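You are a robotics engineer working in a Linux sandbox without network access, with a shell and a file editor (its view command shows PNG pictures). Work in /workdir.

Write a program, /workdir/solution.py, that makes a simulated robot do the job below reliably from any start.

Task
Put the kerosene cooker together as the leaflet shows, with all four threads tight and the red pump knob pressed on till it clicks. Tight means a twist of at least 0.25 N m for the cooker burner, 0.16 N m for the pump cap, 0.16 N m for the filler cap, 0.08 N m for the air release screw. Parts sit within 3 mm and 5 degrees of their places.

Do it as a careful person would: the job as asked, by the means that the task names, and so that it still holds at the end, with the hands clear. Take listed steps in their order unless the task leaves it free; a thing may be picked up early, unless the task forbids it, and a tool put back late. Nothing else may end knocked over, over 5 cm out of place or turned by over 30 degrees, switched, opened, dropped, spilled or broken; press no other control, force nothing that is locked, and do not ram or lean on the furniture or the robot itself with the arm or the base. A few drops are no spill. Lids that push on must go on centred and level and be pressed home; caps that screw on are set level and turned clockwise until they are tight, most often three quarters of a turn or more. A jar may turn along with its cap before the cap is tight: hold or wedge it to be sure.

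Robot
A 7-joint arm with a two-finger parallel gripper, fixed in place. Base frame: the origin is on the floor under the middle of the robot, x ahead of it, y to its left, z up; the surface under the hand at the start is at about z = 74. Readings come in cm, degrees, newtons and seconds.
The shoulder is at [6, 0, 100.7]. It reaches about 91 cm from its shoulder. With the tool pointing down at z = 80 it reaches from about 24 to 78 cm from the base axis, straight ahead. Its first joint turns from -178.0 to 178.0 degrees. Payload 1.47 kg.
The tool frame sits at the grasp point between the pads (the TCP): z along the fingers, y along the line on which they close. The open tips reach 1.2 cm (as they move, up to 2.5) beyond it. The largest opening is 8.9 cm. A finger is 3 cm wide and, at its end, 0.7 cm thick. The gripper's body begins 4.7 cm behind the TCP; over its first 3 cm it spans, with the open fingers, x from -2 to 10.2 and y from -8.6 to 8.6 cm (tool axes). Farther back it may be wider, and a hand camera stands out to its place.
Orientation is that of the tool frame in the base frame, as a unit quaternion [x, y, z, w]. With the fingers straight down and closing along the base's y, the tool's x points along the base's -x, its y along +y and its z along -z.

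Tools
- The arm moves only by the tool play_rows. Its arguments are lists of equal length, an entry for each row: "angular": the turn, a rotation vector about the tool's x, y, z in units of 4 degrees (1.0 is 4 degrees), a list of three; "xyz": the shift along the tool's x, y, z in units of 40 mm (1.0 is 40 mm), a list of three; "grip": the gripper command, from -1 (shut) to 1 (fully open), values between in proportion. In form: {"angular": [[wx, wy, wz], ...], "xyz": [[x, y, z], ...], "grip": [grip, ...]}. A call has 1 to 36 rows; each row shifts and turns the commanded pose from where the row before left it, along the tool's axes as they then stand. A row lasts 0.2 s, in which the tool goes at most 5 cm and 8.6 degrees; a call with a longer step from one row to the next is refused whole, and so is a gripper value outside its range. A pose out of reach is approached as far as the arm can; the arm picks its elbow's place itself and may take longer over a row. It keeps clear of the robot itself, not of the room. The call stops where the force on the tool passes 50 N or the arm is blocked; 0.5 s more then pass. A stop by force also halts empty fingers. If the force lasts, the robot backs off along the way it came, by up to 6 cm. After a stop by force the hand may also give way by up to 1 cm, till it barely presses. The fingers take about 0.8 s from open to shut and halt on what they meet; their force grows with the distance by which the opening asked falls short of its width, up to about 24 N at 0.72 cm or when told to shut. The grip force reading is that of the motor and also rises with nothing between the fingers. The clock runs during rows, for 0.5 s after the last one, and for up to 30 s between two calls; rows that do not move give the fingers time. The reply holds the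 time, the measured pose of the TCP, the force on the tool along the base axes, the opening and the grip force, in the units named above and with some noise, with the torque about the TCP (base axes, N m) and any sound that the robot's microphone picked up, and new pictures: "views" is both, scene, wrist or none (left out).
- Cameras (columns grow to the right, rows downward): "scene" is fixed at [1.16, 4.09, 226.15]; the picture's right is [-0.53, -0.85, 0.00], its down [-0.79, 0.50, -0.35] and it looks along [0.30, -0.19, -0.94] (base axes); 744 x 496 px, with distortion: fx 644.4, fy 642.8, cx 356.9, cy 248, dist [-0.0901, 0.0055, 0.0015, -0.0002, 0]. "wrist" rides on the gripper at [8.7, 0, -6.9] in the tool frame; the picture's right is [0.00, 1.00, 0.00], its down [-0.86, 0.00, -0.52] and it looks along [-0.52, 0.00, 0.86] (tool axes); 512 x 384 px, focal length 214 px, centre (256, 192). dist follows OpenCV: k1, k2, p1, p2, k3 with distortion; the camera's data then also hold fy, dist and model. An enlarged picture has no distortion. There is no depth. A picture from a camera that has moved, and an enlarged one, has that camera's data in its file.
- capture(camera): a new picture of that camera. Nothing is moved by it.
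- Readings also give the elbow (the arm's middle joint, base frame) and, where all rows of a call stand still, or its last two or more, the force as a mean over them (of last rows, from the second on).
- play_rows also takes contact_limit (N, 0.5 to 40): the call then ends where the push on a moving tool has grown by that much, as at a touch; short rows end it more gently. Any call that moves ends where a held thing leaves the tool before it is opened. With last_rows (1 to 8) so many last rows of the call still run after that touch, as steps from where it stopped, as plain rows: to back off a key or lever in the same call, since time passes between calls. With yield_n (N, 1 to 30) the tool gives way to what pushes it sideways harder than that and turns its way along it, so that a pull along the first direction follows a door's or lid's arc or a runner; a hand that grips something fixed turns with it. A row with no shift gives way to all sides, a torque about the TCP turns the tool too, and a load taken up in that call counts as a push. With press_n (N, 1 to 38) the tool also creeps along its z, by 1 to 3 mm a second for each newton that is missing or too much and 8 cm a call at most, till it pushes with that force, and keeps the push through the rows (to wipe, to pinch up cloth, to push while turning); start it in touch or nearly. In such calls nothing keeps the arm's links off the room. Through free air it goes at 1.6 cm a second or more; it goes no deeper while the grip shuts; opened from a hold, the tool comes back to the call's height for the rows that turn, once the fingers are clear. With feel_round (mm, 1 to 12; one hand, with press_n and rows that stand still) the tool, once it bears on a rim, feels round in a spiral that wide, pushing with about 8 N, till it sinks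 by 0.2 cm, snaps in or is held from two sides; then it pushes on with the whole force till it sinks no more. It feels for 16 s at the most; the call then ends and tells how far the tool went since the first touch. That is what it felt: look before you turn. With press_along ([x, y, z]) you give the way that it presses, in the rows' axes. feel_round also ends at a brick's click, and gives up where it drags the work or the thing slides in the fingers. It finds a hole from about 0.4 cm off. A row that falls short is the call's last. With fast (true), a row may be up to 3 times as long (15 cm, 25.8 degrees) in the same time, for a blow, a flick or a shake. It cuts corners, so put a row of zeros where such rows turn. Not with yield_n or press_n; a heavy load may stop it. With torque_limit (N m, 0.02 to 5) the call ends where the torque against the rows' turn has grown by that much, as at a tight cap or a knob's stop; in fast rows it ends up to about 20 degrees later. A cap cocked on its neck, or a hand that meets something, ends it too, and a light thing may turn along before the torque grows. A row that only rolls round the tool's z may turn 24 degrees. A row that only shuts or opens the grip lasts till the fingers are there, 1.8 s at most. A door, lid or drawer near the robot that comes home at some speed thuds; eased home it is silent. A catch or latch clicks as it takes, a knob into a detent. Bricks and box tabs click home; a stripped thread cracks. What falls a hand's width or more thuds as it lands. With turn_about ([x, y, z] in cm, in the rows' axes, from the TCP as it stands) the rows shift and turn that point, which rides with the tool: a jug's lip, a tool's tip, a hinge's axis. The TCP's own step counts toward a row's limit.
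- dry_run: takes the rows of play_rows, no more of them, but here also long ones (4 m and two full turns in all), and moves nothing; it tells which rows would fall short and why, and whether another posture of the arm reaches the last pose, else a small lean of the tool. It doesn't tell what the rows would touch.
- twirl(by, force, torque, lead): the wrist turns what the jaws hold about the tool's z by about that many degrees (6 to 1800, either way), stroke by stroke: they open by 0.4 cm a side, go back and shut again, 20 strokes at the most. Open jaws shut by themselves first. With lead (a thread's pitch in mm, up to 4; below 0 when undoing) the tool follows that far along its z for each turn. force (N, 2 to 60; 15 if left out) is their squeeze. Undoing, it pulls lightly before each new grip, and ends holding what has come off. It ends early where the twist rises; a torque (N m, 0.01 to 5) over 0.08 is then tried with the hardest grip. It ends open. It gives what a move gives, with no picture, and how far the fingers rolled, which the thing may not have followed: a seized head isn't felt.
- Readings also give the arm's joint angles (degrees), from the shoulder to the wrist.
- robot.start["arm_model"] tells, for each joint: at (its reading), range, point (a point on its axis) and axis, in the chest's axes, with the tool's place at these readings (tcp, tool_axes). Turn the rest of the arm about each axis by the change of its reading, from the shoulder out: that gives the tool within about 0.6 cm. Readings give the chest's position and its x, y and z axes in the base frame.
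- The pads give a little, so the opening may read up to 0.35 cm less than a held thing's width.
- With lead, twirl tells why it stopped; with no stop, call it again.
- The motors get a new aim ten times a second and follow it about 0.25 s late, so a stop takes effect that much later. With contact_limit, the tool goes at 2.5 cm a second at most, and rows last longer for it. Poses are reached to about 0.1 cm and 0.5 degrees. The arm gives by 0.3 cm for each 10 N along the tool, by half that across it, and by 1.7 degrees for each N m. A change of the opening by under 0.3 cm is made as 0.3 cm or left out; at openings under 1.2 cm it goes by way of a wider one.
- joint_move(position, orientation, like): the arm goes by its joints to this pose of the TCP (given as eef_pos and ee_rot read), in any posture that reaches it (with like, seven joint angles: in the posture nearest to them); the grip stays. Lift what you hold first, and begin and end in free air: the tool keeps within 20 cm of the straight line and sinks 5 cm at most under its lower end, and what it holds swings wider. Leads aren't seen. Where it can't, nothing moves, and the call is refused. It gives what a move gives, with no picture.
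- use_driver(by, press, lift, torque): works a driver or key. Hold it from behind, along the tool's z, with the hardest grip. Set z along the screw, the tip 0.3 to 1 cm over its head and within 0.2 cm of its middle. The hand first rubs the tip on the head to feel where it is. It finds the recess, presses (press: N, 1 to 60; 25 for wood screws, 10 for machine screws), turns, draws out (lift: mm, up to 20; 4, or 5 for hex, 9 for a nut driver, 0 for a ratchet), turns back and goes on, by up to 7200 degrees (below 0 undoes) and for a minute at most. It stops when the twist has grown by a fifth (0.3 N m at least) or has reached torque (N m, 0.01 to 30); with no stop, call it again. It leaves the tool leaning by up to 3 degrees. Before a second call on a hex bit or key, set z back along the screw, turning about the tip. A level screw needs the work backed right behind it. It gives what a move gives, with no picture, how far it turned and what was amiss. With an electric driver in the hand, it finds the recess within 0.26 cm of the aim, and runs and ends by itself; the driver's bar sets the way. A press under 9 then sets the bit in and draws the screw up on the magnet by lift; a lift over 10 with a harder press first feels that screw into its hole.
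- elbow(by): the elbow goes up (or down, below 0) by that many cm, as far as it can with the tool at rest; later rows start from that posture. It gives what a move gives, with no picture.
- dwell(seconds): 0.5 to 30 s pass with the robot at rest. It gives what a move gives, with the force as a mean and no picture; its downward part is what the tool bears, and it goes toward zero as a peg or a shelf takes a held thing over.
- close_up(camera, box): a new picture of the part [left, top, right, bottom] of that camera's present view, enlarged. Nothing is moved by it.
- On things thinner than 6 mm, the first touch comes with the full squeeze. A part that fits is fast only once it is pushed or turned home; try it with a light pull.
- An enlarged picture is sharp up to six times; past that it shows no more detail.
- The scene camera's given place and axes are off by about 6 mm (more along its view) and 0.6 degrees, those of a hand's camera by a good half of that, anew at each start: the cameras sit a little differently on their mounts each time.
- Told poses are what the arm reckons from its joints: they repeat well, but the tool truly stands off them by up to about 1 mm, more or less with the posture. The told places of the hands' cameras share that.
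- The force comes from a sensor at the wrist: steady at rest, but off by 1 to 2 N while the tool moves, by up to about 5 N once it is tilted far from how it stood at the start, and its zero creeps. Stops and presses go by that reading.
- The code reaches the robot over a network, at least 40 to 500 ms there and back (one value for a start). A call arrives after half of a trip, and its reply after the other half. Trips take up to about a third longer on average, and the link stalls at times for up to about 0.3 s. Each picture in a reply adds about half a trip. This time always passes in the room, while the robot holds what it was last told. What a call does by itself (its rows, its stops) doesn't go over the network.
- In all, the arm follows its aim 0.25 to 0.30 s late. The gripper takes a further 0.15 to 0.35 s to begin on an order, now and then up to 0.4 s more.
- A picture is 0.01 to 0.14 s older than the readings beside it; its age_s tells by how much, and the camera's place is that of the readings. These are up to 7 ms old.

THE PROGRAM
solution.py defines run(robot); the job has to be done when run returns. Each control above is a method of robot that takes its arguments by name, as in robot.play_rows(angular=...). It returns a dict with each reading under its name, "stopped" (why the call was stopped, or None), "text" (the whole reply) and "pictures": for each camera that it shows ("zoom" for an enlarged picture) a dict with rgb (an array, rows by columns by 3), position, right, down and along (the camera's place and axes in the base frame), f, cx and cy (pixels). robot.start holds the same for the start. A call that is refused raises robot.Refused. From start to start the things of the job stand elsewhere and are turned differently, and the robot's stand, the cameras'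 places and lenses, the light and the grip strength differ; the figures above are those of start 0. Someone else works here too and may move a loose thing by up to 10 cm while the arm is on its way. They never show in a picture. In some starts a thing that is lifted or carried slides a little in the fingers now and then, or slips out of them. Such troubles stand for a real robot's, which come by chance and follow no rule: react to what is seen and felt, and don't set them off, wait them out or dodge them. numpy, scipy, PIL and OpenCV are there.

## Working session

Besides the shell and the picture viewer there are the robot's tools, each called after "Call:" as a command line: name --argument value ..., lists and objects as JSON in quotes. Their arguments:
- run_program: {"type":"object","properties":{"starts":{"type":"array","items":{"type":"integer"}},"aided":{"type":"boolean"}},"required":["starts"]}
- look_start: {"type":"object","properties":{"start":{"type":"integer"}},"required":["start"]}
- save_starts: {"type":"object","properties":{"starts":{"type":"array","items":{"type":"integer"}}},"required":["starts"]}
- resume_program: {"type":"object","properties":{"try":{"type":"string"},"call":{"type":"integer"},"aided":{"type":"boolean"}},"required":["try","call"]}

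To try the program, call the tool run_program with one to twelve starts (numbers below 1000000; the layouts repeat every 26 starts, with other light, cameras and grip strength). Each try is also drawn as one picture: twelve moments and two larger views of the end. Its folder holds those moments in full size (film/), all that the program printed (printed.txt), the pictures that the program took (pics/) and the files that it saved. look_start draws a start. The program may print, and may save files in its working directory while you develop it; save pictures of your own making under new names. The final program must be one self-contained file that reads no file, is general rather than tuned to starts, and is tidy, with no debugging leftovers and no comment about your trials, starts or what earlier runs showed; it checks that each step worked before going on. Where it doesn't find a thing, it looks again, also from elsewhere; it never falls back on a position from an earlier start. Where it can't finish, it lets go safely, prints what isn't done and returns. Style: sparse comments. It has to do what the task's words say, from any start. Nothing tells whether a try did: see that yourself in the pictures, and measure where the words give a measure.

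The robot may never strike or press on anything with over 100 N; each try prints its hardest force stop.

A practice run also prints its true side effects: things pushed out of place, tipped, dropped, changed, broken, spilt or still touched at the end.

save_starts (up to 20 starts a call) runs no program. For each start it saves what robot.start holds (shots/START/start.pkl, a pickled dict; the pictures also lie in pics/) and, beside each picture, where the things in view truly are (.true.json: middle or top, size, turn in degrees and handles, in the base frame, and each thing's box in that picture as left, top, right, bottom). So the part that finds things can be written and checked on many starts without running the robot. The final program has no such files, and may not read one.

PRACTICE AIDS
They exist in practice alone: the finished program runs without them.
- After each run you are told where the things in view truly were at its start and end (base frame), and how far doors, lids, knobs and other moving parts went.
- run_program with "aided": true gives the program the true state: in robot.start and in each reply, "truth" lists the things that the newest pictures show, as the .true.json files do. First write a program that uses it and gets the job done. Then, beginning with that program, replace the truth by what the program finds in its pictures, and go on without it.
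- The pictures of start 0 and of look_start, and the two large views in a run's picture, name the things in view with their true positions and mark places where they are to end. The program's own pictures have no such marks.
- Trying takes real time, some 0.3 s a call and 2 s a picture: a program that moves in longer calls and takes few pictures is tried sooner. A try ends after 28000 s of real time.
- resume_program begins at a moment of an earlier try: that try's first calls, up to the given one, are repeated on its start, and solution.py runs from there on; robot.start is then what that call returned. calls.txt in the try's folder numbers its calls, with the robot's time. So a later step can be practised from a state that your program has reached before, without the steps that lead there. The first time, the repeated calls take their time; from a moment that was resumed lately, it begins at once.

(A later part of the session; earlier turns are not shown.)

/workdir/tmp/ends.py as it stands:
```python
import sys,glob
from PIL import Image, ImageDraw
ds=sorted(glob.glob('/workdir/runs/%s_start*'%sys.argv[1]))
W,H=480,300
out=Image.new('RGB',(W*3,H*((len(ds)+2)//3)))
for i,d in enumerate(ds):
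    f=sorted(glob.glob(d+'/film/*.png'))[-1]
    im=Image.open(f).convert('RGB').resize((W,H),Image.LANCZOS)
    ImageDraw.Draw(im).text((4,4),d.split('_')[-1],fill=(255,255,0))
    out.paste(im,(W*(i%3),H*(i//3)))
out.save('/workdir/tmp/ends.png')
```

Call:
run_program --starts '[172,173,174,175,176,177,178,179]'

```text
start 172: the program ran to its end; ended at 1256 s after 710 calls; force stops 0; side effects: none; picture: runs/070_start172/film.png
truly, at the start (base frame, cm): kerosene cooker body middle [48.1, 33.2, 80.1], turned 50.0 degrees; spirit cup middle [41.1, 54.6, 74.7], turned -176.0 degrees; inner burner cap middle [6.6, 50.9, 75.2], turned 123.0 degrees; outer burner cap middle [22.6, 44.5, 75.6], turned 70.0 degrees; wind ring middle [16.8, 68.7, 75.3], turned 22.0 degrees; cooker leg middle [21.8, 61.5, 81.6], turned -50.0 degrees; cooker leg middle [25.2, 57.4, 81.6], turned -50.0 degrees; cooker leg middle [28.6, 53.3, 81.6], turned -50.0 degrees; cooker leg middle [32.0, 49.2, 81.6], turned -50.0 degrees; pan support middle [74.9, 17.1, 75.0], turned -47.0 degrees; pump plunger middle [55.6, 16.3, 79.5], turned -52.0 degrees; cooker burner middle [24.2, 33.9, 76.9], turned 54.0 degrees; pump cap middle [87.0, 5.6, 74.7], turned 142.0 degrees; pump knob middle [59.3, 5.7, 75.0], turned -112.0 degrees; filler cap middle [67.5, -6.6, 74.8], turned -145.0 degrees; air release screw middle [55.5, -0.4, 74.7], turned 148.0 degrees
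truly, at the end (base frame, cm): kerosene cooker body middle [48.1, 33.1, 80.1], turned 50.0 degrees; spirit cup middle [43.9, 27.9, 79.9], turned 160.0 degrees; outer burner cap middle [43.8, 28.0, 85.7], turned 0.0 degrees; wind ring middle [43.9, 28.0, 85.1], turned -18.0 degrees; cooker leg middle [42.8, 38.5, 82.2], turned -70.0 degrees; cooker leg middle [54.4, 29.0, 82.2], turned -85.0 degrees; cooker leg middle [33.2, 27.0, 82.2], turned -70.0 degrees; cooker leg middle [44.8, 17.4, 82.2], turned -100.0 degrees; pan support middle [43.8, 28.0, 89.0], turned -40.0 degrees; pump plunger middle [50.2, 45.0, 84.9], turned -27.0 degrees; cooker burner middle [43.8, 27.9, 82.4], turned 17.0 degrees; pump cap middle [50.2, 45.0, 86.0], turned -161.0 degrees; pump knob middle [50.2, 45.0, 89.7], turned -61.0 degrees; filler cap middle [55.1, 40.9, 85.9], turned -163.0 degrees; air release screw middle [59.9, 37.0, 86.5], turned -55.0 degrees; leaflet middle [76.9, 56.2, 87.3], turned -47.0 degrees
plunger: the plunger is not where it was
The cooker is put together.

start 173: the program ran to its end; ended at 1601 s after 885 calls; force stops 0; side effects: none; picture: runs/070_start173/film.png
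truly, at the start (base frame, cm): kerosene cooker body middle [39.8, 41.7, 80.1], turned 129.0 degrees; spirit cup middle [22.4, 32.5, 74.7], turned 173.0 degrees; inner burner cap middle [16.6, 47.7, 75.2], turned -159.0 degrees; outer burner cap middle [29.3, 73.5, 75.6], turned -176.0 degrees; wind ring middle [-6.3, 73.8, 75.3], turned 155.0 degrees; cooker leg middle [8.9, 66.8, 81.6], turned -35.0 degrees; cooker leg middle [13.2, 63.8, 81.6], turned -35.0 degrees; cooker leg middle [17.6, 60.7, 81.6], turned -35.0 degrees; cooker leg middle [22.0, 57.6, 81.6], turned -35.0 degrees; pan support middle [69.8, 22.3, 75.0], turned -117.0 degrees; pump plunger middle [53.4, 15.5, 79.5], turned -50.0 degrees; cooker burner middle [11.9, 52.4, 76.9], turned 42.0 degrees; pump cap middle [27.2, 22.3, 74.7], turned -31.0 degrees; pump knob middle [48.4, 0.9, 75.0], turned 125.0 degrees; filler cap middle [63.9, -0.6, 74.8], turned 131.0 degrees; air release screw middle [55.7, 28.3, 74.7], turned 40.0 degrees
truly, at the end (base frame, cm): kerosene cooker body middle [39.8, 41.6, 80.1], turned 128.0 degrees; spirit cup middle [44.0, 36.4, 79.9], turned -179.0 degrees; outer burner cap middle [44.0, 36.3, 85.7], turned 147.0 degrees; wind ring middle [44.0, 36.3, 85.1], turned 89.0 degrees; cooker leg middle [33.5, 37.5, 82.2], turned -71.0 degrees; cooker leg middle [45.2, 46.9, 82.2], turned -66.0 degrees; cooker leg middle [42.8, 25.8, 82.2], turned -81.0 degrees; cooker leg middle [54.5, 35.1, 82.2], turned -66.0 degrees; pan support middle [44.0, 36.4, 89.0], turned -142.0 degrees; pump plunger middle [28.6, 46.1, 84.9], turned -6.0 degrees; cooker burner middle [44.0, 36.4, 82.4], turned -40.0 degrees; pump cap middle [28.6, 46.1, 86.0], turned 1.0 degrees; pump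 knob middle [28.6, 46.1, 89.7], turned -170.0 degrees; filler cap middle [33.6, 50.1, 85.9], turned -173.0 degrees; air release screw middle [38.5, 53.9, 86.5], turned -36.0 degrees; wooden leg holder middle [15.4, 62.2, 75.8], turned -35.0 degrees
inner cap: the inner cap is not where it was
leg 4: the leg 4 is not where it was
pan support: the pan support is not where it was
pan support: the pan support is not where it was
pan support: the pan support is not where it was
The cooker is put together.

start 174: the program ran to its end; ended at 1318 s after 723 calls; force stops 0; side effects: none; picture: runs/070_start174/film.png
truly, at the start (base frame, cm): kerosene cooker body middle [47.5, 43.8, 80.1], turned -39.0 degrees; spirit cup middle [13.0, 53.2, 74.7], turned -113.0 degrees; inner burner cap middle [32.4, 70.4, 75.2], turned 107.0 degrees; outer burner cap middle [23.6, 49.5, 75.6], turned -72.0 degrees; wind ring middle [36.9, 30.1, 75.3], turned 15.0 degrees; cooker leg middle [21.9, 70.7, 81.6], turned -45.0 degrees; cooker leg middle [25.7, 67.0, 81.6], turned -45.0 degrees; cooker leg middle [29.5, 63.1, 81.6], turned -45.0 degrees; cooker leg middle [33.2, 59.4, 81.6], turned -45.0 degrees; pan support middle [77.1, 25.9, 75.0], turned -134.0 degrees; pump plunger middle [55.8, 11.8, 79.5], turned -17.0 degrees; cooker burner middle [13.4, 67.0, 76.9], turned 130.0 degrees; pump cap middle [67.9, 1.8, 74.7], turned 92.0 degrees; pump knob middle [46.9, 21.0, 75.0], turned 2.0 degrees; filler cap middle [64.6, 14.0, 74.8], turned -68.0 degrees; air release screw middle [54.8, 22.3, 74.7], turned -140.0 degrees
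truly, at the end (base frame, cm): kerosene cooker body middle [47.4, 43.8, 80.1], turned -39.0 degrees; spirit cup middle [42.2, 48.0, 79.9], turned -137.0 degrees; outer burner cap middle [42.2, 48.0, 85.7], turned -96.0 degrees; wind ring middle [42.2, 48.1, 85.1], turned 22.0 degrees; cooker leg middle [52.7, 49.1, 82.2], turned -69.0 degrees; cooker leg middle [43.3, 37.4, 82.2], turned -70.0 degrees; cooker leg middle [41.0, 58.6, 82.2], turned -54.0 degrees; cooker leg middle [31.6, 46.8, 82.2], turned -39.0 degrees; pan support middle [42.1, 48.0, 89.0], turned -128.0 degrees; cooker burner middle [42.1, 48.0, 82.4], turned 71.0 degrees; pump cap middle [59.3, 41.9, 86.0], turned 149.0 degrees; pump knob middle [59.3, 41.8, 89.7], turned 22.0 degrees; filler cap middle [55.3, 36.9, 85.9], turned -45.0 degrees; air release screw middle [51.4, 32.1, 86.5], turned -47.0 degrees; leaflet middle [66.1, 64.6, 87.3], turned -38.0 degrees; wooden plunger holder middle [55.9, 11.8, 76.0], turned -17.0 degrees
pump cap: the pump cap is not where it was
The cooker is put together.

start 175: the program ran to its end; ended at 1321 s after 702 calls; force stops 0; side effects: none; picture: runs/070_start175/film.png
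truly, at the start (base frame, cm): kerosene cooker body middle [50.7, 6.5, 80.1], turned -104.0 degrees; spirit cup middle [37.0, 31.8, 74.7], turned 80.0 degrees; inner burner cap middle [36.8, 47.2, 75.2], turned 78.0 degrees; outer burner cap middle [30.8, 1.5, 75.6], turned -27.0 degrees; wind ring middle [32.4, 20.5, 75.3], turned -98.0 degrees; cooker leg middle [51.6, 47.0, 81.6], turned -88.0 degrees; cooker leg middle [51.8, 41.7, 81.6], turned -88.0 degrees; cooker leg middle [52.1, 36.3, 81.6], turned -88.0 degrees; cooker leg middle [52.3, 31.0, 81.6], turned -88.0 degrees; pan support middle [53.9, -34.8, 75.0], turned -6.0 degrees; pump plunger middle [34.1, -20.5, 79.5], turned -74.0 degrees; cooker burner middle [74.2, 33.7, 76.9], turned 32.0 degrees; pump cap middle [30.1, -9.2, 74.7], turned -132.0 degrees; pump knob middle [33.2, -36.1, 75.0], turned -66.0 degrees; filler cap middle [52.8, -18.1, 74.8], turned -8.0 degrees; air release screw middle [46.7, -19.1, 74.7], turned -137.0 degrees
truly, at the end (base frame, cm): kerosene cooker body middle [50.8, 6.5, 80.1], turned -104.0 degrees; spirit cup middle [52.5, 13.1, 79.9], turned 50.0 degrees; outer burner cap middle [52.4, 13.1, 85.7], turned -41.0 degrees; wind ring middle [52.4, 13.1, 85.1], turned -127.0 degrees; cooker leg middle [57.8, 4.0, 82.2], turned -128.0 degrees; cooker leg middle [43.3, 7.6, 82.2], turned -119.0 degrees; cooker leg middle [61.5, 18.5, 82.2], turned -104.0 degrees; cooker leg middle [46.9, 22.2, 82.2], turned -89.0 degrees; pan support middle [52.4, 13.1, 89.0], turned -14.0 degrees; cooker burner middle [52.4, 13.1, 82.4], turned 2.0 degrees; pump cap middle [54.0, -5.1, 86.0], turned -110.0 degrees; pump knob middle [54.0, -5.1, 89.7], turned -5.0 degrees; filler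 cap middle [47.8, -3.5, 85.9], turned 15.0 degrees; air release screw middle [41.8, -2.0, 86.5], turned -89.0 degrees; leaflet middle [83.7, -7.3, 87.3], turned -93.0 degrees; wooden plunger holder middle [34.1, -20.4, 76.0], turned -74.0 degrees
burner: the body is not where it was
The cooker is put together.

start 176: the program ran to its end; ended at 1431 s after 778 calls; force stops 0; side effects: none; picture: runs/070_start176/film.png
truly, at the start (base frame, cm): kerosene cooker body middle [52.8, 35.2, 80.1], turned 42.0 degrees; spirit cup middle [43.4, 49.6, 74.7], turned -24.0 degrees; inner burner cap middle [33.5, 39.1, 75.2], turned -159.0 degrees; outer burner cap middle [27.1, 33.4, 75.6], turned 67.0 degrees; wind ring middle [24.3, 43.5, 75.3], turned 135.0 degrees; cooker leg middle [20.0, 63.9, 81.6], turned -20.0 degrees; cooker leg middle [25.0, 62.1, 81.6], turned -20.0 degrees; cooker leg middle [30.0, 60.2, 81.6], turned -20.0 degrees; cooker leg middle [35.0, 58.4, 81.6], turned -20.0 degrees; pan support middle [75.3, 22.0, 75.0], turned -106.0 degrees; pump plunger middle [61.0, 11.1, 79.5], turned -19.0 degrees; cooker burner middle [9.0, 53.4, 76.9], turned -7.0 degrees; pump cap middle [87.1, 9.0, 74.7], turned -135.0 degrees; pump knob middle [78.0, -1.8, 75.0], turned 42.0 degrees; filler cap middle [62.1, 1.0, 74.8], turned 136.0 degrees; air release screw middle [70.7, 5.8, 74.7], turned 130.0 degrees
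truly, at the end (base frame, cm): kerosene cooker body middle [50.6, 33.3, 80.1], turned 43.0 degrees; spirit cup middle [45.7, 28.8, 79.9], turned -79.0 degrees; outer burner cap middle [45.6, 28.7, 85.7], turned 50.0 degrees; wind ring middle [45.6, 28.8, 85.1], turned 119.0 degrees; cooker leg middle [46.1, 39.3, 82.2], turned -62.0 degrees; cooker leg middle [56.3, 28.3, 82.2], turned -62.0 degrees; cooker leg middle [35.1, 29.1, 82.2], turned -47.0 degrees; cooker leg middle [45.3, 18.1, 82.2], turned -55.0 degrees; pan support middle [45.6, 28.7, 89.0], turned -47.0 degrees; cooker burner middle [45.7, 28.7, 82.4], turned -72.0 degrees; pump cap middle [54.2, 44.8, 86.0], turned -86.0 degrees; pump knob middle [54.3, 44.8, 89.7], turned 84.0 degrees; filler cap middle [58.6, 40.1, 85.9], turned 113.0 degrees; air release screw middle [62.8, 35.5, 86.5], turned -57.0 degrees; leaflet middle [68.5, 65.9, 87.3], turned -44.0 degrees; wooden leg holder middle [27.5, 61.2, 75.8], turned -20.0 degrees
spirit cup: the spirit cup is not where it was
The cooker is put together.

start 177: the program ran to its end; ended at 1275 s after 697 calls; force stops 0; side effects: none; picture: runs/070_start177/film.png
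truly, at the start (base frame, cm): kerosene cooker body middle [57.3, 8.9, 80.1], turned 3.0 degrees; spirit cup middle [52.1, 51.8, 74.7], turned -175.0 degrees; inner burner cap middle [72.1, 52.2, 75.2], turned -140.0 degrees; outer burner cap middle [40.5, 55.0, 75.6], turned 108.0 degrees; wind ring middle [51.0, 36.3, 75.3], turned -140.0 degrees; cooker leg middle [62.2, 43.9, 81.6], turned -83.0 degrees; cooker leg middle [62.8, 38.7, 81.6], turned -83.0 degrees; cooker leg middle [63.5, 33.3, 81.6], turned -83.0 degrees; cooker leg middle [64.1, 28.1, 81.6], turned -83.0 degrees; pan support middle [63.3, -14.1, 75.0], turned -86.0 degrees; pump plunger middle [44.1, -19.9, 79.5], turned -116.0 degrees; cooker burner middle [52.1, 24.9, 76.9], turned 172.0 degrees; pump cap middle [54.8, -37.8, 74.7], turned 138.0 degrees; pump knob middle [47.6, -5.2, 75.0], turned -107.0 degrees; filler cap middle [66.3, -26.8, 74.8], turned -98.0 degrees; air release screw middle [40.7, -35.2, 74.7], turned 156.0 degrees
truly, at the end (base frame, cm): kerosene cooker body middle [57.3, 8.9, 80.1], turned 3.0 degrees; spirit cup middle [50.6, 8.4, 79.9], turned 158.0 degrees; outer burner cap middle [50.6, 8.5, 85.7], turned 66.0 degrees; wind ring middle [50.6, 8.5, 85.1], turned -167.0 degrees; cooker leg middle [57.7, 16.4, 82.2], turned -102.0 degrees; cooker leg middle [58.5, 1.4, 82.2], turned -117.0 degrees; cooker leg middle [42.6, 15.6, 82.2], turned -102.0 degrees; cooker leg middle [43.4, 0.6, 82.2], turned -102.0 degrees; pan support middle [50.6, 8.5, 89.0], turned -87.0 degrees; cooker burner middle [50.5, 8.5, 82.4], turned 131.0 degrees; pump cap middle [67.4, 15.4, 86.0], turned -153.0 degrees; pump knob middle [67.4, 15.3, 89.7], turned -88.0 degrees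; filler cap middle [67.7, 9.0, 85.9], turned 16.0 degrees; air release screw middle [68.1, 2.8, 86.5], turned -82.0 degrees; leaflet middle [88.6, 16.2, 87.3], turned -81.0 degrees; wooden leg holder middle [63.1, 36.0, 75.8], turned -83.0 degrees
The cooker is put together.

start 178: the program ran to its end; ended at 1402 s after 854 calls; force stops 0; side effects: none; picture: runs/070_start178/film.png
truly, at the start (base frame, cm): kerosene cooker body middle [61.1, 7.7, 80.1], turned -92.0 degrees; spirit cup middle [65.1, 33.9, 74.7], turned -72.0 degrees; inner burner cap middle [60.7, 43.7, 75.2], turned 144.0 degrees; outer burner cap middle [44.0, 12.3, 75.6], turned 8.0 degrees; wind ring middle [40.4, 38.4, 75.3], turned 141.0 degrees; cooker leg middle [53.5, 47.2, 81.6], turned -88.0 degrees; cooker leg middle [53.7, 41.9, 81.6], turned -88.0 degrees; cooker leg middle [53.9, 36.5, 81.6], turned -88.0 degrees; cooker leg middle [54.1, 31.2, 81.6], turned -88.0 degrees; pan support middle [70.5, -23.1, 75.0], turned 130.0 degrees; pump plunger middle [39.6, -2.1, 79.5], turned -69.0 degrees; cooker burner middle [43.5, 51.1, 76.9], turned -109.0 degrees; pump cap middle [44.8, -24.8, 74.7], turned -168.0 degrees; pump knob middle [38.5, 6.5, 75.0], turned 22.0 degrees; filler cap middle [54.3, -13.0, 74.8], turned 124.0 degrees; air release screw middle [34.8, -22.9, 74.7], turned 163.0 degrees
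truly, at the end (base frame, cm): kerosene cooker body middle [61.1, 7.7, 80.1], turned -92.0 degrees; spirit cup middle [61.3, 14.4, 79.9], turned -90.0 degrees; outer burner cap middle [61.4, 14.4, 85.7], turned 5.0 degrees; wind ring middle [61.2, 14.4, 85.1], turned 109.0 degrees; cooker leg middle [68.5, 6.7, 82.2], turned -179.0 degrees; cooker leg middle [53.5, 7.2, 82.2], turned -122.0 degrees; cooker leg middle [69.1, 21.6, 82.2], turned -108.0 degrees; cooker leg middle [54.1, 22.2, 82.2], turned -93.0 degrees; pan support middle [61.4, 14.5, 89.0], turned 178.0 degrees; cooker burner middle [61.3, 14.4, 82.4], turned -175.0 degrees; pump cap middle [66.6, -3.0, 86.0], turned -135.0 degrees; pump knob middle [66.6, -3.0, 89.7], turned 4.0 degrees; filler cap middle [60.3, -2.7, 85.9], turned -172.0 degrees; air release screw middle [54.1, -2.5, 86.5], turned -88.0 degrees; leaflet middle [84.2, 23.6, 87.3], turned -86.0 degrees; wooden plunger holder middle [39.6, -2.1, 76.0], turned -69.0 degrees
leg 4: the leg 4 is not where it was
The cooker is put together.

start 179: the program ran to its end; ended at 1532 s after 801 calls; force stops 0; side effects: none; picture: runs/070_start179/film.png
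truly, at the start (base frame, cm): kerosene cooker body middle [39.7, 40.2, 80.1], turned 45.0 degrees; spirit cup middle [21.8, 27.7, 74.7], turned -139.0 degrees; inner burner cap middle [6.1, 60.0, 75.2], turned -165.0 degrees; outer burner cap middle [9.7, 42.1, 75.6], turned 56.0 degrees; wind ring middle [13.2, 31.6, 75.3], turned -136.0 degrees; cooker leg middle [15.3, 64.8, 81.6], turned -8.0 degrees; cooker leg middle [20.6, 64.1, 81.6], turned -8.0 degrees; cooker leg middle [25.9, 63.4, 81.6], turned -8.0 degrees; cooker leg middle [31.2, 62.7, 81.6], turned -8.0 degrees; pan support middle [66.9, 21.6, 75.0], turned 44.0 degrees; pump plunger middle [43.4, 11.1, 79.5], turned -45.0 degrees; cooker burner middle [16.9, 48.4, 76.9], turned -81.0 degrees; pump cap middle [49.6, 30.3, 74.7], turned -42.0 degrees; pump knob middle [39.5, 17.1, 75.0], turned 34.0 degrees; filler cap middle [53.7, 7.0, 74.8], turned -83.0 degrees; air release screw middle [70.9, 8.9, 74.7], turned -145.0 degrees
truly, at the end (base frame, cm): kerosene cooker body middle [39.6, 40.2, 80.1], turned 46.0 degrees; spirit cup middle [34.8, 35.3, 79.9], turned -154.0 degrees; outer burner cap middle [35.0, 35.4, 85.7], turned 12.0 degrees; wind ring middle [34.9, 35.3, 85.1], turned -162.0 degrees; cooker leg middle [34.8, 45.9, 82.2], turned -23.0 degrees; cooker leg middle [45.5, 35.4, 82.2], turned -33.0 degrees; cooker leg middle [24.3, 35.3, 82.2], turned -14.0 degrees; cooker leg middle [35.0, 24.7, 82.2], turned -29.0 degrees; pan support middle [34.9, 35.3, 89.0], turned 45.0 degrees; pump plunger middle [42.7, 51.8, 84.9], turned 1.0 degrees; cooker burner middle [34.9, 35.3, 82.4], turned -136.0 degrees; pump cap middle [42.7, 51.8, 86.0], turned 112.0 degrees; pump knob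 middle [42.7, 51.8, 89.7], turned 125.0 degrees; filler cap middle [47.2, 47.3, 85.9], turned 27.0 degrees; air release screw middle [51.7, 43.0, 86.5], turned -42.0 degrees; leaflet middle [57.8, 62.7, 87.3], turned -45.0 degrees
burner: the burner is not where it was
pump cap: the pump cap is not where it was
The cooker is put together.
```

```bash
cd /workdir && cmp solution.py tmp/final_070.py && echo same && wc -l solution.py && ls
```

```text
same
1894 solution.py
__pycache__
build.sh
log.txt
pics
runs
shots
solution.py
src
start0
tmp
```

Call:
run_program --starts '[180,181,182,183,184,185,186,187]'

```text
start 180: the program ran to its end; ended at 2126 s after 1028 calls; force stops 0; side effects: none; picture: runs/071_start180/film.png
truly, at the start (base frame, cm): kerosene cooker body middle [55.8, 34.6, 80.1], turned 147.0 degrees; spirit cup middle [20.8, 38.4, 74.7], turned -152.0 degrees; inner burner cap middle [19.0, 77.0, 75.2], turned 67.0 degrees; outer burner cap middle [37.6, 60.0, 75.6], turned -28.0 degrees; wind ring middle [31.8, 65.6, 75.3], turned -81.0 degrees; cooker leg middle [20.5, 63.7, 81.6], turned -61.0 degrees; cooker leg middle [23.2, 59.1, 81.6], turned -61.0 degrees; cooker leg middle [25.8, 54.4, 81.6], turned -61.0 degrees; cooker leg middle [28.4, 49.7, 81.6], turned -61.0 degrees; pan support middle [81.1, 12.7, 75.0], turned 171.0 degrees; pump plunger middle [54.5, 4.5, 79.5], turned -27.0 degrees; cooker burner middle [8.2, 53.2, 76.9], turned 141.0 degrees; pump cap middle [34.7, 26.6, 74.7], turned -59.0 degrees; pump knob middle [41.8, 18.1, 75.0], turned -7.0 degrees; filler cap middle [67.2, 1.9, 74.8], turned -79.0 degrees; air release screw middle [62.4, -3.1, 74.7], turned 95.0 degrees
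truly, at the end (base frame, cm): kerosene cooker body middle [55.8, 34.4, 80.1], turned 147.0 degrees; spirit cup middle [61.5, 30.7, 79.9], turned 159.0 degrees; outer burner cap middle [61.4, 30.6, 85.7], turned -60.0 degrees; wind ring middle [61.4, 30.7, 85.1], turned -123.0 degrees; cooker leg middle [51.0, 28.5, 82.2], turned -97.0 degrees; cooker leg middle [59.3, 41.0, 82.2], turned -104.0 degrees; cooker leg middle [63.5, 20.3, 82.2], turned -123.0 degrees; cooker leg middle [71.8, 32.8, 82.2], turned -93.0 degrees; pan support middle [61.5, 30.7, 89.0], turned -123.0 degrees; pump plunger middle [43.7, 35.1, 84.9], turned 13.0 degrees; cooker burner middle [61.4, 30.6, 82.4], turned 61.0 degrees; pump cap middle [43.7, 35.1, 86.0], turned -9.0 degrees; pump knob middle [43.7, 35.1, 89.7], turned -28.0 degrees; filler cap middle [47.3, 40.4, 85.9], turned -29.0 degrees; air release screw middle [50.7, 45.6, 86.5], turned 133.0 degrees; wooden leg holder middle [24.5, 56.7, 75.8], turned -61.0 degrees
wind ring: the wind ring is not where it was
air screw: the air screw is not where it was
air screw: the air screw is not where it was
air screw: the air screw is not where it was
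air screw: the air screw is not where it was
knob: the knob is not where it was
The cooker is put together.

start 181: the program ran to its end; ended at 1562 s after 785 calls; force stops 0; side effects: none; picture: runs/071_start181/film.png
truly, at the start (base frame, cm): kerosene cooker body middle [31.5, 38.3, 80.1], turned 42.0 degrees; spirit cup middle [-2.7, 60.2, 74.7], turned 173.0 degrees; inner burner cap middle [8.4, 60.7, 75.2], turned 120.0 degrees; outer burner cap middle [20.7, 77.0, 75.6], turned -103.0 degrees; wind ring middle [33.2, 64.4, 75.3], turned -19.0 degrees; cooker leg middle [7.8, 70.7, 81.6], turned -45.0 degrees; cooker leg middle [11.5, 67.0, 81.6], turned -45.0 degrees; cooker leg middle [15.3, 63.1, 81.6], turned -45.0 degrees; cooker leg middle [19.1, 59.4, 81.6], turned -45.0 degrees; pan support middle [67.3, 17.8, 75.0], turned 14.0 degrees; pump plunger middle [43.6, 17.4, 79.5], turned -45.0 degrees; cooker burner middle [16.7, 49.7, 76.9], turned -116.0 degrees; pump cap middle [48.1, 11.1, 74.7], turned 134.0 degrees; pump knob middle [48.2, 33.6, 75.0], turned -152.0 degrees; filler cap middle [57.7, -0.8, 74.8], turned 10.0 degrees; air release screw middle [37.6, 22.0, 74.7], turned 71.0 degrees
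truly, at the end (base frame, cm): kerosene cooker body middle [31.5, 38.2, 80.1], turned 42.0 degrees; spirit cup middle [26.5, 33.7, 79.9], turned 126.0 degrees; outer burner cap middle [26.5, 33.7, 85.7], turned -118.0 degrees; wind ring middle [26.4, 33.7, 85.1], turned -21.0 degrees; cooker leg middle [27.0, 44.2, 82.2], turned -78.0 degrees; cooker leg middle [37.1, 33.1, 82.2], turned -93.0 degrees; cooker leg middle [15.9, 34.1, 82.2], turned -48.0 degrees; cooker leg middle [26.0, 23.0, 82.2], turned -78.0 degrees; pan support middle [26.5, 33.6, 89.0], turned 43.0 degrees; cooker burner middle [26.5, 33.6, 82.4], turned 179.0 degrees; pump cap middle [35.2, 49.7, 86.0], turned -151.0 degrees; pump knob middle [35.2, 49.7, 89.7], turned -47.0 degrees; filler cap middle [39.5, 44.9, 85.9], turned 135.0 degrees; air release screw middle [43.6, 40.3, 86.5], turned 134.0 degrees; leaflet middle [66.6, 57.0, 87.3], turned -52.0 degrees; wooden leg holder middle [13.4, 65.1, 75.8], turned -45.0 degrees
air screw: the air screw is not where it was
The cooker is put together.

start 182: the program ran to its end; ended at 1670 s after 835 calls; force stops 0; side effects: none; picture: runs/071_start182/film.png
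truly, at the start (base frame, cm): kerosene cooker body middle [40.1, -34.7, 80.1], turned -46.0 degrees; spirit cup middle [58.6, -2.3, 74.7], turned 133.0 degrees; inner burner cap middle [56.5, 9.6, 75.2], turned 145.0 degrees; outer burner cap middle [88.5, -1.8, 75.6], turned 103.0 degrees; wind ring middle [76.3, 13.3, 75.3], turned 55.0 degrees; cooker leg middle [72.6, -3.7, 81.6], turned -116.0 degrees; cooker leg middle [70.3, -8.5, 81.6], turned -116.0 degrees; cooker leg middle [67.9, -13.3, 81.6], turned -116.0 degrees; cooker leg middle [65.6, -18.1, 81.6], turned -116.0 degrees; pan support middle [28.5, -66.9, 75.0], turned 156.0 degrees; pump plunger middle [15.8, -34.3, 79.5], turned -151.0 degrees; cooker burner middle [45.8, -17.9, 76.9], turned 29.0 degrees; pump cap middle [23.7, -41.8, 74.7], turned 23.0 degrees; pump knob middle [17.6, -50.3, 75.0], turned -27.0 degrees; filler cap middle [29.4, -18.5, 74.8], turned -126.0 degrees; air release screw middle [10.3, -50.8, 74.7], turned 44.0 degrees
truly, at the end (base frame, cm): kerosene cooker body middle [40.1, -34.6, 80.1], turned -46.0 degrees; spirit cup middle [35.4, -29.8, 79.9], turned 86.0 degrees; outer burner cap middle [35.5, -29.8, 85.7], turned 57.0 degrees; wind ring middle [35.4, -29.8, 85.1], turned -6.0 degrees; cooker leg middle [46.0, -30.0, 82.2], turned -151.0 degrees; cooker leg middle [35.2, -40.4, 82.2], turned -166.0 degrees; cooker leg middle [35.6, -19.2, 82.2], turned -136.0 degrees; cooker leg middle [24.8, -29.6, 82.2], turned -166.0 degrees; pan support middle [35.5, -29.8, 89.0], turned -136.0 degrees; pump plunger middle [51.6, -38.0, 84.9], turned -122.0 degrees; cooker burner middle [35.4, -29.8, 82.4], turned -3.0 degrees; pump cap middle [51.7, -38.0, 86.0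], turned 43.0 degrees; pump knob middle [51.6, -38.0, 89.7], turned 2.0 degrees; filler cap middle [47.0, -42.5, 85.9], turned -47.0 degrees; air release screw middle [42.6, -46.8, 86.5], turned -131.0 degrees; leaflet middle [64.1, -51.8, 87.3], turned -140.0 degrees
filler cap: the filler cap is not where it was
The cooker is put together.

start 183: the program ran to its end; ended at 1528 s after 821 calls; force stops 0; side effects: none; picture: runs/071_start183/film.png
truly, at the start (base frame, cm): kerosene cooker body middle [68.4, -3.7, 80.1], turned -72.0 degrees; spirit cup middle [47.8, -4.6, 74.7], turned -156.0 degrees; inner burner cap middle [50.1, 17.2, 75.2], turned 4.0 degrees; outer burner cap middle [84.3, 25.6, 75.6], turned -160.0 degrees; wind ring middle [47.3, 42.5, 75.3], turned -120.0 degrees; cooker leg middle [61.7, 34.5, 81.6], turned -80.0 degrees; cooker leg middle [62.6, 29.2, 81.6], turned -80.0 degrees; cooker leg middle [63.5, 23.9, 81.6], turned -80.0 degrees; cooker leg middle [64.3, 18.7, 81.6], turned -80.0 degrees; pan support middle [68.3, -33.0, 75.0], turned -83.0 degrees; pump plunger middle [48.4, -29.2, 79.5], turned -102.0 degrees; cooker burner middle [47.3, 4.5, 76.9], turned -155.0 degrees; pump cap middle [49.6, -46.9, 74.7], turned 13.0 degrees; pump knob middle [48.2, -12.9, 75.0], turned -160.0 degrees; filler cap middle [70.9, -51.3, 74.8], turned 133.0 degrees; air release screw middle [46.7, -19.0, 74.7], turned -161.0 degrees
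truly, at the end (base frame, cm): kerosene cooker body middle [65.5, -3.2, 80.1], turned -77.0 degrees; spirit cup middle [64.0, 3.4, 79.9], turned 152.0 degrees; outer burner cap middle [64.0, 3.3, 85.7], turned -177.0 degrees; wind ring middle [64.0, 3.4, 85.1], turned -166.0 degrees; cooker leg middle [73.0, -2.3, 82.2], turned -107.0 degrees; cooker leg middle [58.4, -5.6, 82.2], turned -104.0 degrees; cooker leg middle [69.6, 12.4, 82.2], turned -92.0 degrees; cooker leg middle [55.0, 9.0, 82.2], turned -92.0 degrees; pan support middle [64.0, 3.4, 89.0], turned -77.0 degrees; cooker burner middle [64.0, 3.4, 82.4], turned -173.0 degrees; pump cap middle [73.7, -12.0, 86.0], turned 48.0 degrees; pump knob middle [73.7, -12.1, 89.7], turned -131.0 degrees; filler cap middle [67.5, -13.5, 85.9], turned 167.0 degrees; air release screw middle [61.5, -14.9, 86.5], turned 75.0 degrees; leaflet middle [96.3, -11.4, 87.3], turned -92.0 degrees; wooden plunger holder middle [48.4, -29.1, 76.0], turned -102.0 degrees
pan support: the pan support is not where it was
pan support: the pan support is not where it was
air screw: the air screw is not where it was
air screw: the air screw is not where it was
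The cooker is put together.

start 184: the program ran to its end; ended at 1287 s after 688 calls; force stops 0; side effects: none; picture: runs/071_start184/film.png
truly, at the start (base frame, cm): kerosene cooker body middle [49.7, 31.4, 80.1], turned -52.0 degrees; spirit cup middle [27.5, 41.8, 74.7], turned -62.0 degrees; inner burner cap middle [8.4, 42.3, 75.2], turned -25.0 degrees; outer burner cap middle [1.1, 49.9, 75.6], turned -114.0 degrees; wind ring middle [35.8, 19.6, 75.3], turned -54.0 degrees; cooker leg middle [30.5, 66.5, 81.6], turned -64.0 degrees; cooker leg middle [32.7, 61.7, 81.6], turned -64.0 degrees; cooker leg middle [35.1, 56.9, 81.6], turned -64.0 degrees; cooker leg middle [37.4, 52.1, 81.6], turned -64.0 degrees; pan support middle [80.7, 12.5, 75.0], turned -129.0 degrees; pump plunger middle [58.9, 2.2, 79.5], turned -23.0 degrees; cooker burner middle [26.0, 29.3, 76.9], turned 17.0 degrees; pump cap middle [46.7, 10.5, 74.7], turned 17.0 degrees; pump knob middle [50.9, -3.5, 75.0], turned 123.0 degrees; filler cap middle [70.3, -1.3, 74.8], turned -63.0 degrees; air release screw middle [66.4, -6.1, 74.7], turned 145.0 degrees
truly, at the end (base frame, cm): kerosene cooker body middle [49.6, 31.4, 80.1], turned -52.0 degrees; spirit cup middle [45.4, 36.7, 79.9], turned -68.0 degrees; outer burner cap middle [45.5, 36.8, 85.7], turned -166.0 degrees; wind ring middle [45.4, 36.8, 85.1], turned -45.0 degrees; cooker leg middle [56.0, 35.5, 82.2], turned -98.0 degrees; cooker leg middle [44.1, 26.2, 82.2], turned -97.0 degrees; cooker leg middle [46.7, 47.3, 82.2], turned -67.0 degrees; cooker leg middle [34.9, 38.0, 82.2], turned -68.0 degrees; pan support middle [45.4, 36.8, 89.0], turned -142.0 degrees; cooker burner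 middle [45.4, 36.7, 82.4], turned -22.0 degrees; pump cap middle [60.7, 26.9, 86.0], turned 32.0 degrees; pump knob middle [60.8, 26.9, 89.7], turned 146.0 degrees; filler cap middle [55.7, 22.9, 85.9], turned -33.0 degrees; air release screw middle [50.8, 19.1, 86.5], turned -62.0 degrees; leaflet middle [65.3, 57.6, 87.3], turned -45.0 degrees; wooden plunger holder middle [58.9, 2.2, 76.0], turned -23.0 degrees
The cooker is put together.

start 185: the program ran to its end; ended at 1467 s after 781 calls; force stops 0; side effects: none; picture: runs/071_start185/film.png
truly, at the start (base frame, cm): kerosene cooker body middle [32.1, 37.1, 80.1], turned -48.0 degrees; spirit cup middle [20.5, 77.1, 74.7], turned -135.0 degrees; inner burner cap middle [5.5, 50.9, 75.2], turned 144.0 degrees; outer burner cap middle [35.1, 67.1, 75.6], turned -82.0 degrees; wind ring middle [14.5, 53.9, 75.3], turned -4.0 degrees; cooker leg middle [14.8, 70.7, 81.6], turned -45.0 degrees; cooker leg middle [18.6, 67.0, 81.6], turned -45.0 degrees; cooker leg middle [22.4, 63.1, 81.6], turned -45.0 degrees; cooker leg middle [26.2, 59.4, 81.6], turned -45.0 degrees; pan support middle [62.2, 23.4, 75.0], turned -126.0 degrees; pump plunger middle [52.0, 11.7, 79.5], turned -50.0 degrees; cooker burner middle [8.1, 64.8, 76.9], turned 40.0 degrees; pump cap middle [49.0, 42.0, 74.7], turned -127.0 degrees; pump knob middle [65.1, 7.4, 75.0], turned 130.0 degrees; filler cap middle [55.9, 3.8, 74.8], turned -119.0 degrees; air release screw middle [62.8, -3.7, 74.7], turned -36.0 degrees
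truly, at the end (base frame, cm): kerosene cooker body middle [32.1, 37.1, 80.1], turned -48.0 degrees; spirit cup middle [27.6, 42.1, 79.9], turned 177.0 degrees; outer burner cap middle [27.6, 42.1, 85.7], turned -85.0 degrees; wind ring middle [27.6, 42.1, 85.1], turned -36.0 degrees; cooker leg middle [38.1, 41.5, 82.2], turned -77.0 degrees; cooker leg middle [27.1, 31.4, 82.2], turned -62.0 degrees; cooker leg middle [28.1, 52.6, 82.2], turned -47.0 degrees; cooker leg middle [17.0, 42.5, 82.2], turned -48.0 degrees; pan support middle [27.6, 42.1, 89.0], turned -138.0 degrees; cooker burner middle [27.6, 42.0, 82.4], turned -11.0 degrees; pump cap middle [43.6, 33.4, 86.0], turned -92.0 degrees; pump knob middle [43.6, 33.4, 89.7], turned 173.0 degrees; filler cap middle [38.9, 29.1, 85.9], turned -69.0 degrees; air release screw middle [34.3, 24.9, 86.5], turned -48.0 degrees; wooden plunger holder middle [52.0, 11.7, 76.0], turned -50.0 degrees; leaflet middle [69.3, 57.3, 87.3], turned -29.0 degrees
The cooker is put together.

start 186: the program ran to its end; ended at 1279 s after 713 calls; force stops 0; side effects: none; picture: runs/071_start186/film.png
truly, at the start (base frame, cm): kerosene cooker body middle [49.1, -1.7, 80.1], turned -85.0 degrees; spirit cup middle [51.7, 44.7, 74.7], turned 56.0 degrees; inner burner cap middle [30.2, 31.3, 75.2], turned -7.0 degrees; outer burner cap middle [33.8, -3.0, 75.6], turned -61.0 degrees; wind ring middle [38.3, 31.7, 75.3], turned -106.0 degrees; cooker leg middle [49.4, 36.1, 81.6], turned -92.0 degrees; cooker leg middle [49.2, 30.8, 81.6], turned -92.0 degrees; cooker leg middle [49.0, 25.4, 81.6], turned -92.0 degrees; cooker leg middle [48.8, 20.1, 81.6], turned -92.0 degrees; pan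 support middle [54.6, -35.5, 75.0], turned 178.0 degrees; pump plunger middle [39.8, -25.6, 79.5], turned -123.0 degrees; cooker burner middle [63.7, 37.2, 76.9], turned 97.0 degrees; pump cap middle [28.8, -21.5, 74.7], turned 158.0 degrees; pump knob middle [32.5, -43.6, 75.0], turned -6.0 degrees; filler cap middle [40.1, -55.8, 74.8], turned 152.0 degrees; air release screw middle [38.3, -36.2, 74.7], turned -90.0 degrees
truly, at the end (base frame, cm): kerosene cooker body middle [49.1, -1.7, 80.1], turned -85.0 degrees; spirit cup middle [48.5, 5.1, 79.9], turned 15.0 degrees; outer burner cap middle [48.6, 5.0, 85.7], turned -56.0 degrees; wind ring middle [48.5, 5.1, 85.1], turned -147.0 degrees; cooker leg middle [56.6, -1.8, 82.2], turned -130.0 degrees; cooker leg middle [41.6, -3.1, 82.2], turned -145.0 degrees; cooker leg middle [55.4, 13.1, 82.2], turned -100.0 degrees; cooker leg middle [40.4, 11.9, 82.2], turned -100.0 degrees; pan support middle [48.6, 5.0, 89.0], turned -175.0 degrees; cooker burner middle [48.5, 5.0, 82.4], turned 54.0 degrees; pump cap middle [55.9, -11.6, 86.0], turned -159.0 degrees; pump knob middle [55.9, -11.6, 89.7], turned 43.0 degrees; filler cap middle [49.5, -12.1, 85.9], turned -151.0 degrees; air release screw middle [43.3, -12.7, 86.5], turned -114.0 degrees; leaflet middle [82.0, -10.3, 87.3], turned -94.0 degrees; wooden plunger holder middle [39.8, -25.6, 76.0], turned -123.0 degrees
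The cooker is put together.

start 187: the program ran to its end; ended at 1305 s after 677 calls; force stops 0; side effects: none; picture: runs/071_start187/film.png
truly, at the start (base frame, cm): kerosene cooker body middle [40.5, 46.4, 80.1], turned 133.0 degrees; spirit cup middle [22.0, 31.1, 74.7], turned -17.0 degrees; inner burner cap middle [2.1, 71.2, 75.2], turned 36.0 degrees; outer burner cap middle [0.2, 52.0, 75.6], turned 107.0 degrees; wind ring middle [8.5, 47.8, 75.3], turned -133.0 degrees; cooker leg middle [6.8, 67.0, 81.6], turned -26.0 degrees; cooker leg middle [11.6, 64.7, 81.6], turned -26.0 degrees; cooker leg middle [16.5, 62.4, 81.6], turned -26.0 degrees; cooker leg middle [21.2, 60.1, 81.6], turned -26.0 degrees; pan support middle [63.7, 29.3, 75.0], turned -57.0 degrees; pump plunger middle [34.9, 18.1, 79.5], turned -20.0 degrees; cooker burner middle [20.3, 73.5, 76.9], turned 152.0 degrees; pump cap middle [40.2, 26.4, 74.7], turned -61.0 degrees; pump knob middle [49.3, 8.0, 75.0], turned -54.0 degrees; filler cap middle [26.4, 39.2, 74.8], turned -38.0 degrees; air release screw middle [50.2, 16.7, 74.7], turned -83.0 degrees
truly, at the end (base frame, cm): kerosene cooker body middle [40.5, 46.3, 80.1], turned 133.0 degrees; spirit cup middle [45.2, 41.4, 79.9], turned -34.0 degrees; outer burner cap middle [45.2, 41.4, 85.7], turned 60.0 degrees; wind ring middle [45.1, 41.4, 85.1], turned -179.0 degrees; cooker leg middle [34.5, 41.7, 82.2], turned -62.0 degrees; cooker leg middle [45.5, 51.9, 82.2], turned -46.0 degrees; cooker leg middle [44.8, 30.8, 82.2], turned -61.0 degrees; cooker leg middle [55.7, 41.0, 82.2], turned -62.0 degrees; pan support middle [45.1, 41.4, 89.0], turned -47.0 degrees; pump plunger middle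 [29.0, 49.8, 84.9], turned 13.0 degrees; cooker burner middle [45.1, 41.4, 82.4], turned 104.0 degrees; pump cap middle [29.0, 49.8, 86.0], turned 3.0 degrees; pump knob middle [29.0, 49.8, 89.7], turned -11.0 degrees; filler cap middle [33.7, 54.2, 85.9], turned 179.0 degrees; air release screw middle [38.2, 58.4, 86.5], turned -32.0 degrees; wooden leg holder middle [14.0, 63.5, 75.8], turned -26.0 degrees
The cooker is put together.
```

```bash
cd /workdir && python3 tmp/ends.py 071; ls runs/071_start180; ls runs/071_start180/film | head -20; head -c 1500 runs/071_start180/calls.txt; echo; cat runs/071_start180/printed.txt
```

```text
calls.txt
film
film.png
pics
printed.txt
solution.py
00_0s.png
01_70s.png
02_164s.png
03_235s.png
04_332s.png
05_509s.png
06_713s.png
07_1092s.png
08_1281s.png
09_1498s.png
10_1842s.png
11_2126s.png
1 6.5 s play_rows
2 7.8 s dwell
3 8.1 s close_up
4 8.5 s close_up
5 9.0 s close_up
6 9.4 s close_up
7 9.8 s close_up
8 10.2 s close_up
9 13.6 s play_rows
10 14.9 s dwell
11 15.2 s close_up
12 15.6 s close_up
13 16.0 s close_up
14 16.4 s close_up
15 16.9 s close_up
16 17.3 s close_up
17 20.7 s play_rows
18 22.0 s dwell
19 22.3 s close_up
20 22.7 s close_up
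21 23.1 s close_up
22 23.6 s close_up
23 24.0 s close_up
24 24.5 s close_up
25 31.9 s play_rows
26 33.7 s joint_move
27 35.0 s dwell
28 35.3 s close_up
29 35.7 s close_up
30 36.2 s close_up
31 36.6 s close_up
32 37.0 s close_up
33 37.5 s close_up
34 69.6 s play_rows
35 71.0 s dwell
36 71.3 s close_up
37 71.7 s close_up
38 72.1 s close_up
39 72.5 s close_up
40 73.0 s close_up
41 73.3 s close_up
42 73.8 s close_up
43 74.2 s close_up
44 79.4 s play_rows
45 81.2 s joint_move
46 82.5 s dwell
47 82.8 s close_up
48 83.2 s close_up
49 83.7 s close_up
50 84.1 s close_up
51 84.5 s close_up
52 84.9 s close_up
53 85.3 s close_up
54 85.8 s close_up
55 93.8 s play_rows
56 95.6 s joint_move
57 96.9 s dwell
58 97.2 s close_up
59 97.6 s close_up
60 98.1 s close_up
61 98.5 s close_up
62 98.9 s close_up
63 99.4 s close_up
64 99.8 s close_up
65 100.2 s close_up
66 131.7 s play_rows
67 137.5 s play_rows
68 146.6 s play_rows
69 147.8 s elbow
70 149.1 s dwell
71 149.4 s close_up
72 153.0 s play_rows
73 154.2 s dwell
74 154.5 s close_up
75 156.3 s play_rows
76 157.6 s dwell
77 160.3 s play_rows
78 162.4 s play_rows
79 164.2 s play_rows
80 169.3 s p
wind ring: the wind ring is not where it was
air screw: the air screw is not where it was
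air screw: the air screw is not where it was
air screw: the air screw is not where it was
air screw: the air screw is not where it was
knob: the knob is not where it was
The cooker is put together.
```

View /workdir/tmp/ends.png

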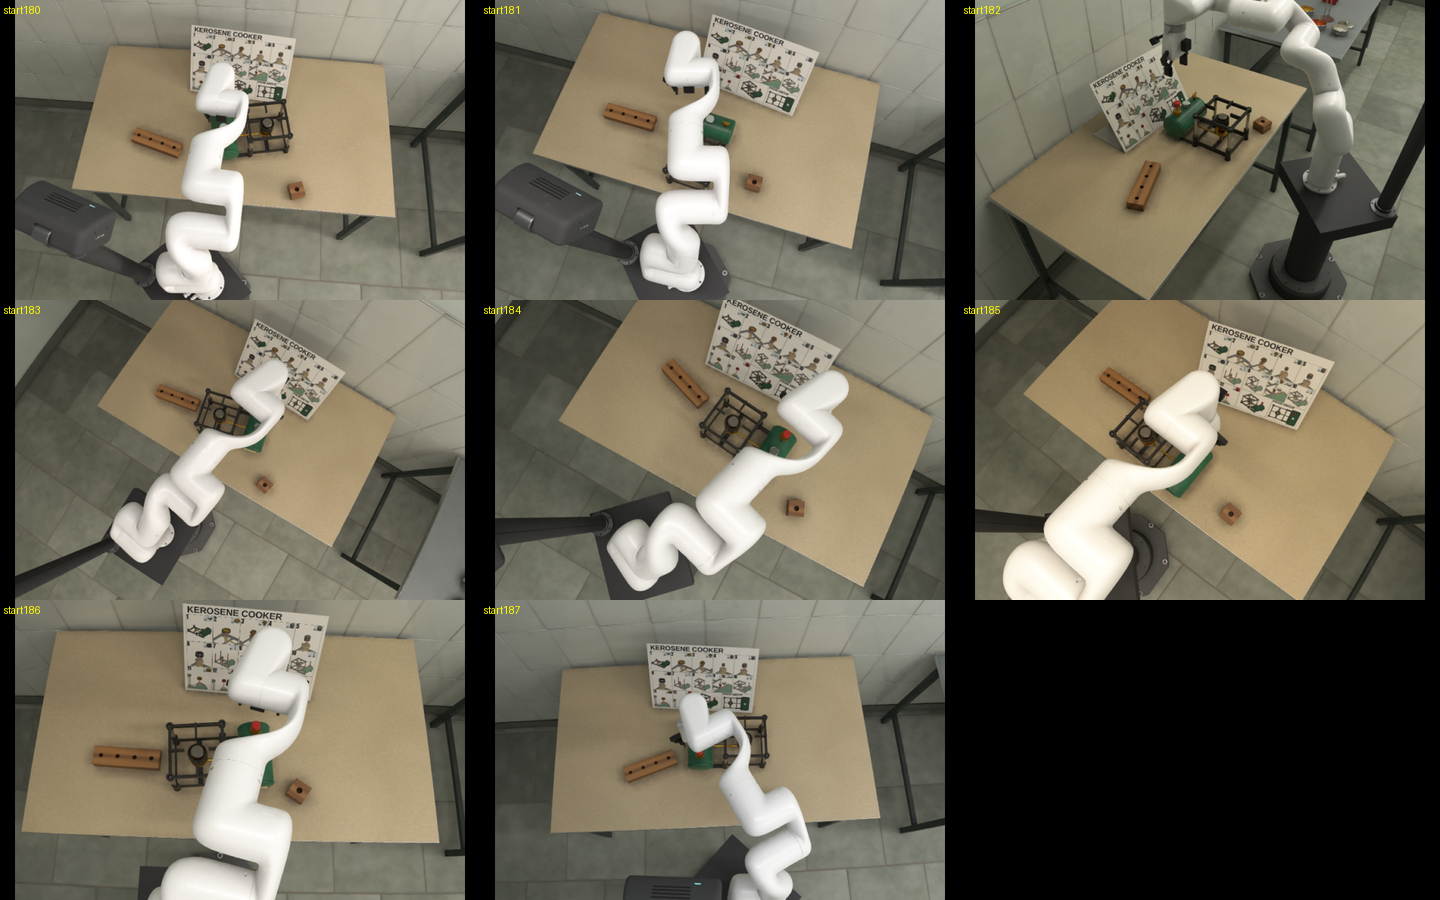

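```bash
cd /workdir && grep -n "not where it was" -B25 -A10 solution.py | sed -n 1,140p
```

```text
1-"""Puts the kerosene cooker together in the order of its leaflet. Units: cm, degrees, N."""
2-import contextlib
3-import itertools
4-import re
5-
6-import cv2
7-import numpy as np
8-from scipy import ndimage
9-from scipy.optimize import least_squares
10-from scipy.spatial.transform import Rotation
11-
12-TABLE = 74.0
13-UP = np.array([0.0, 0.0, 1.0])
14-
15-
16-class Trouble(Exception):
17-    """A step did not work out."""
18-
19-
20-class Lost(Trouble):
21:    """A thing is not where it was."""
22-
23:    def __init__(self, name, how='is not where it was'):
24-        super().__init__(f'the {name} {how}')
25-        self.name = name
26-
27-
28-# ---------------------------------------------------------------- geometry
29-
30-def turn(axis, degrees):
31-    c, s = np.cos(np.radians(degrees)), np.sin(np.radians(degrees))
32-    i, j = {'x': (1, 2), 'y': (2, 0), 'z': (0, 1)}[axis]
33-    R = np.eye(3)
```

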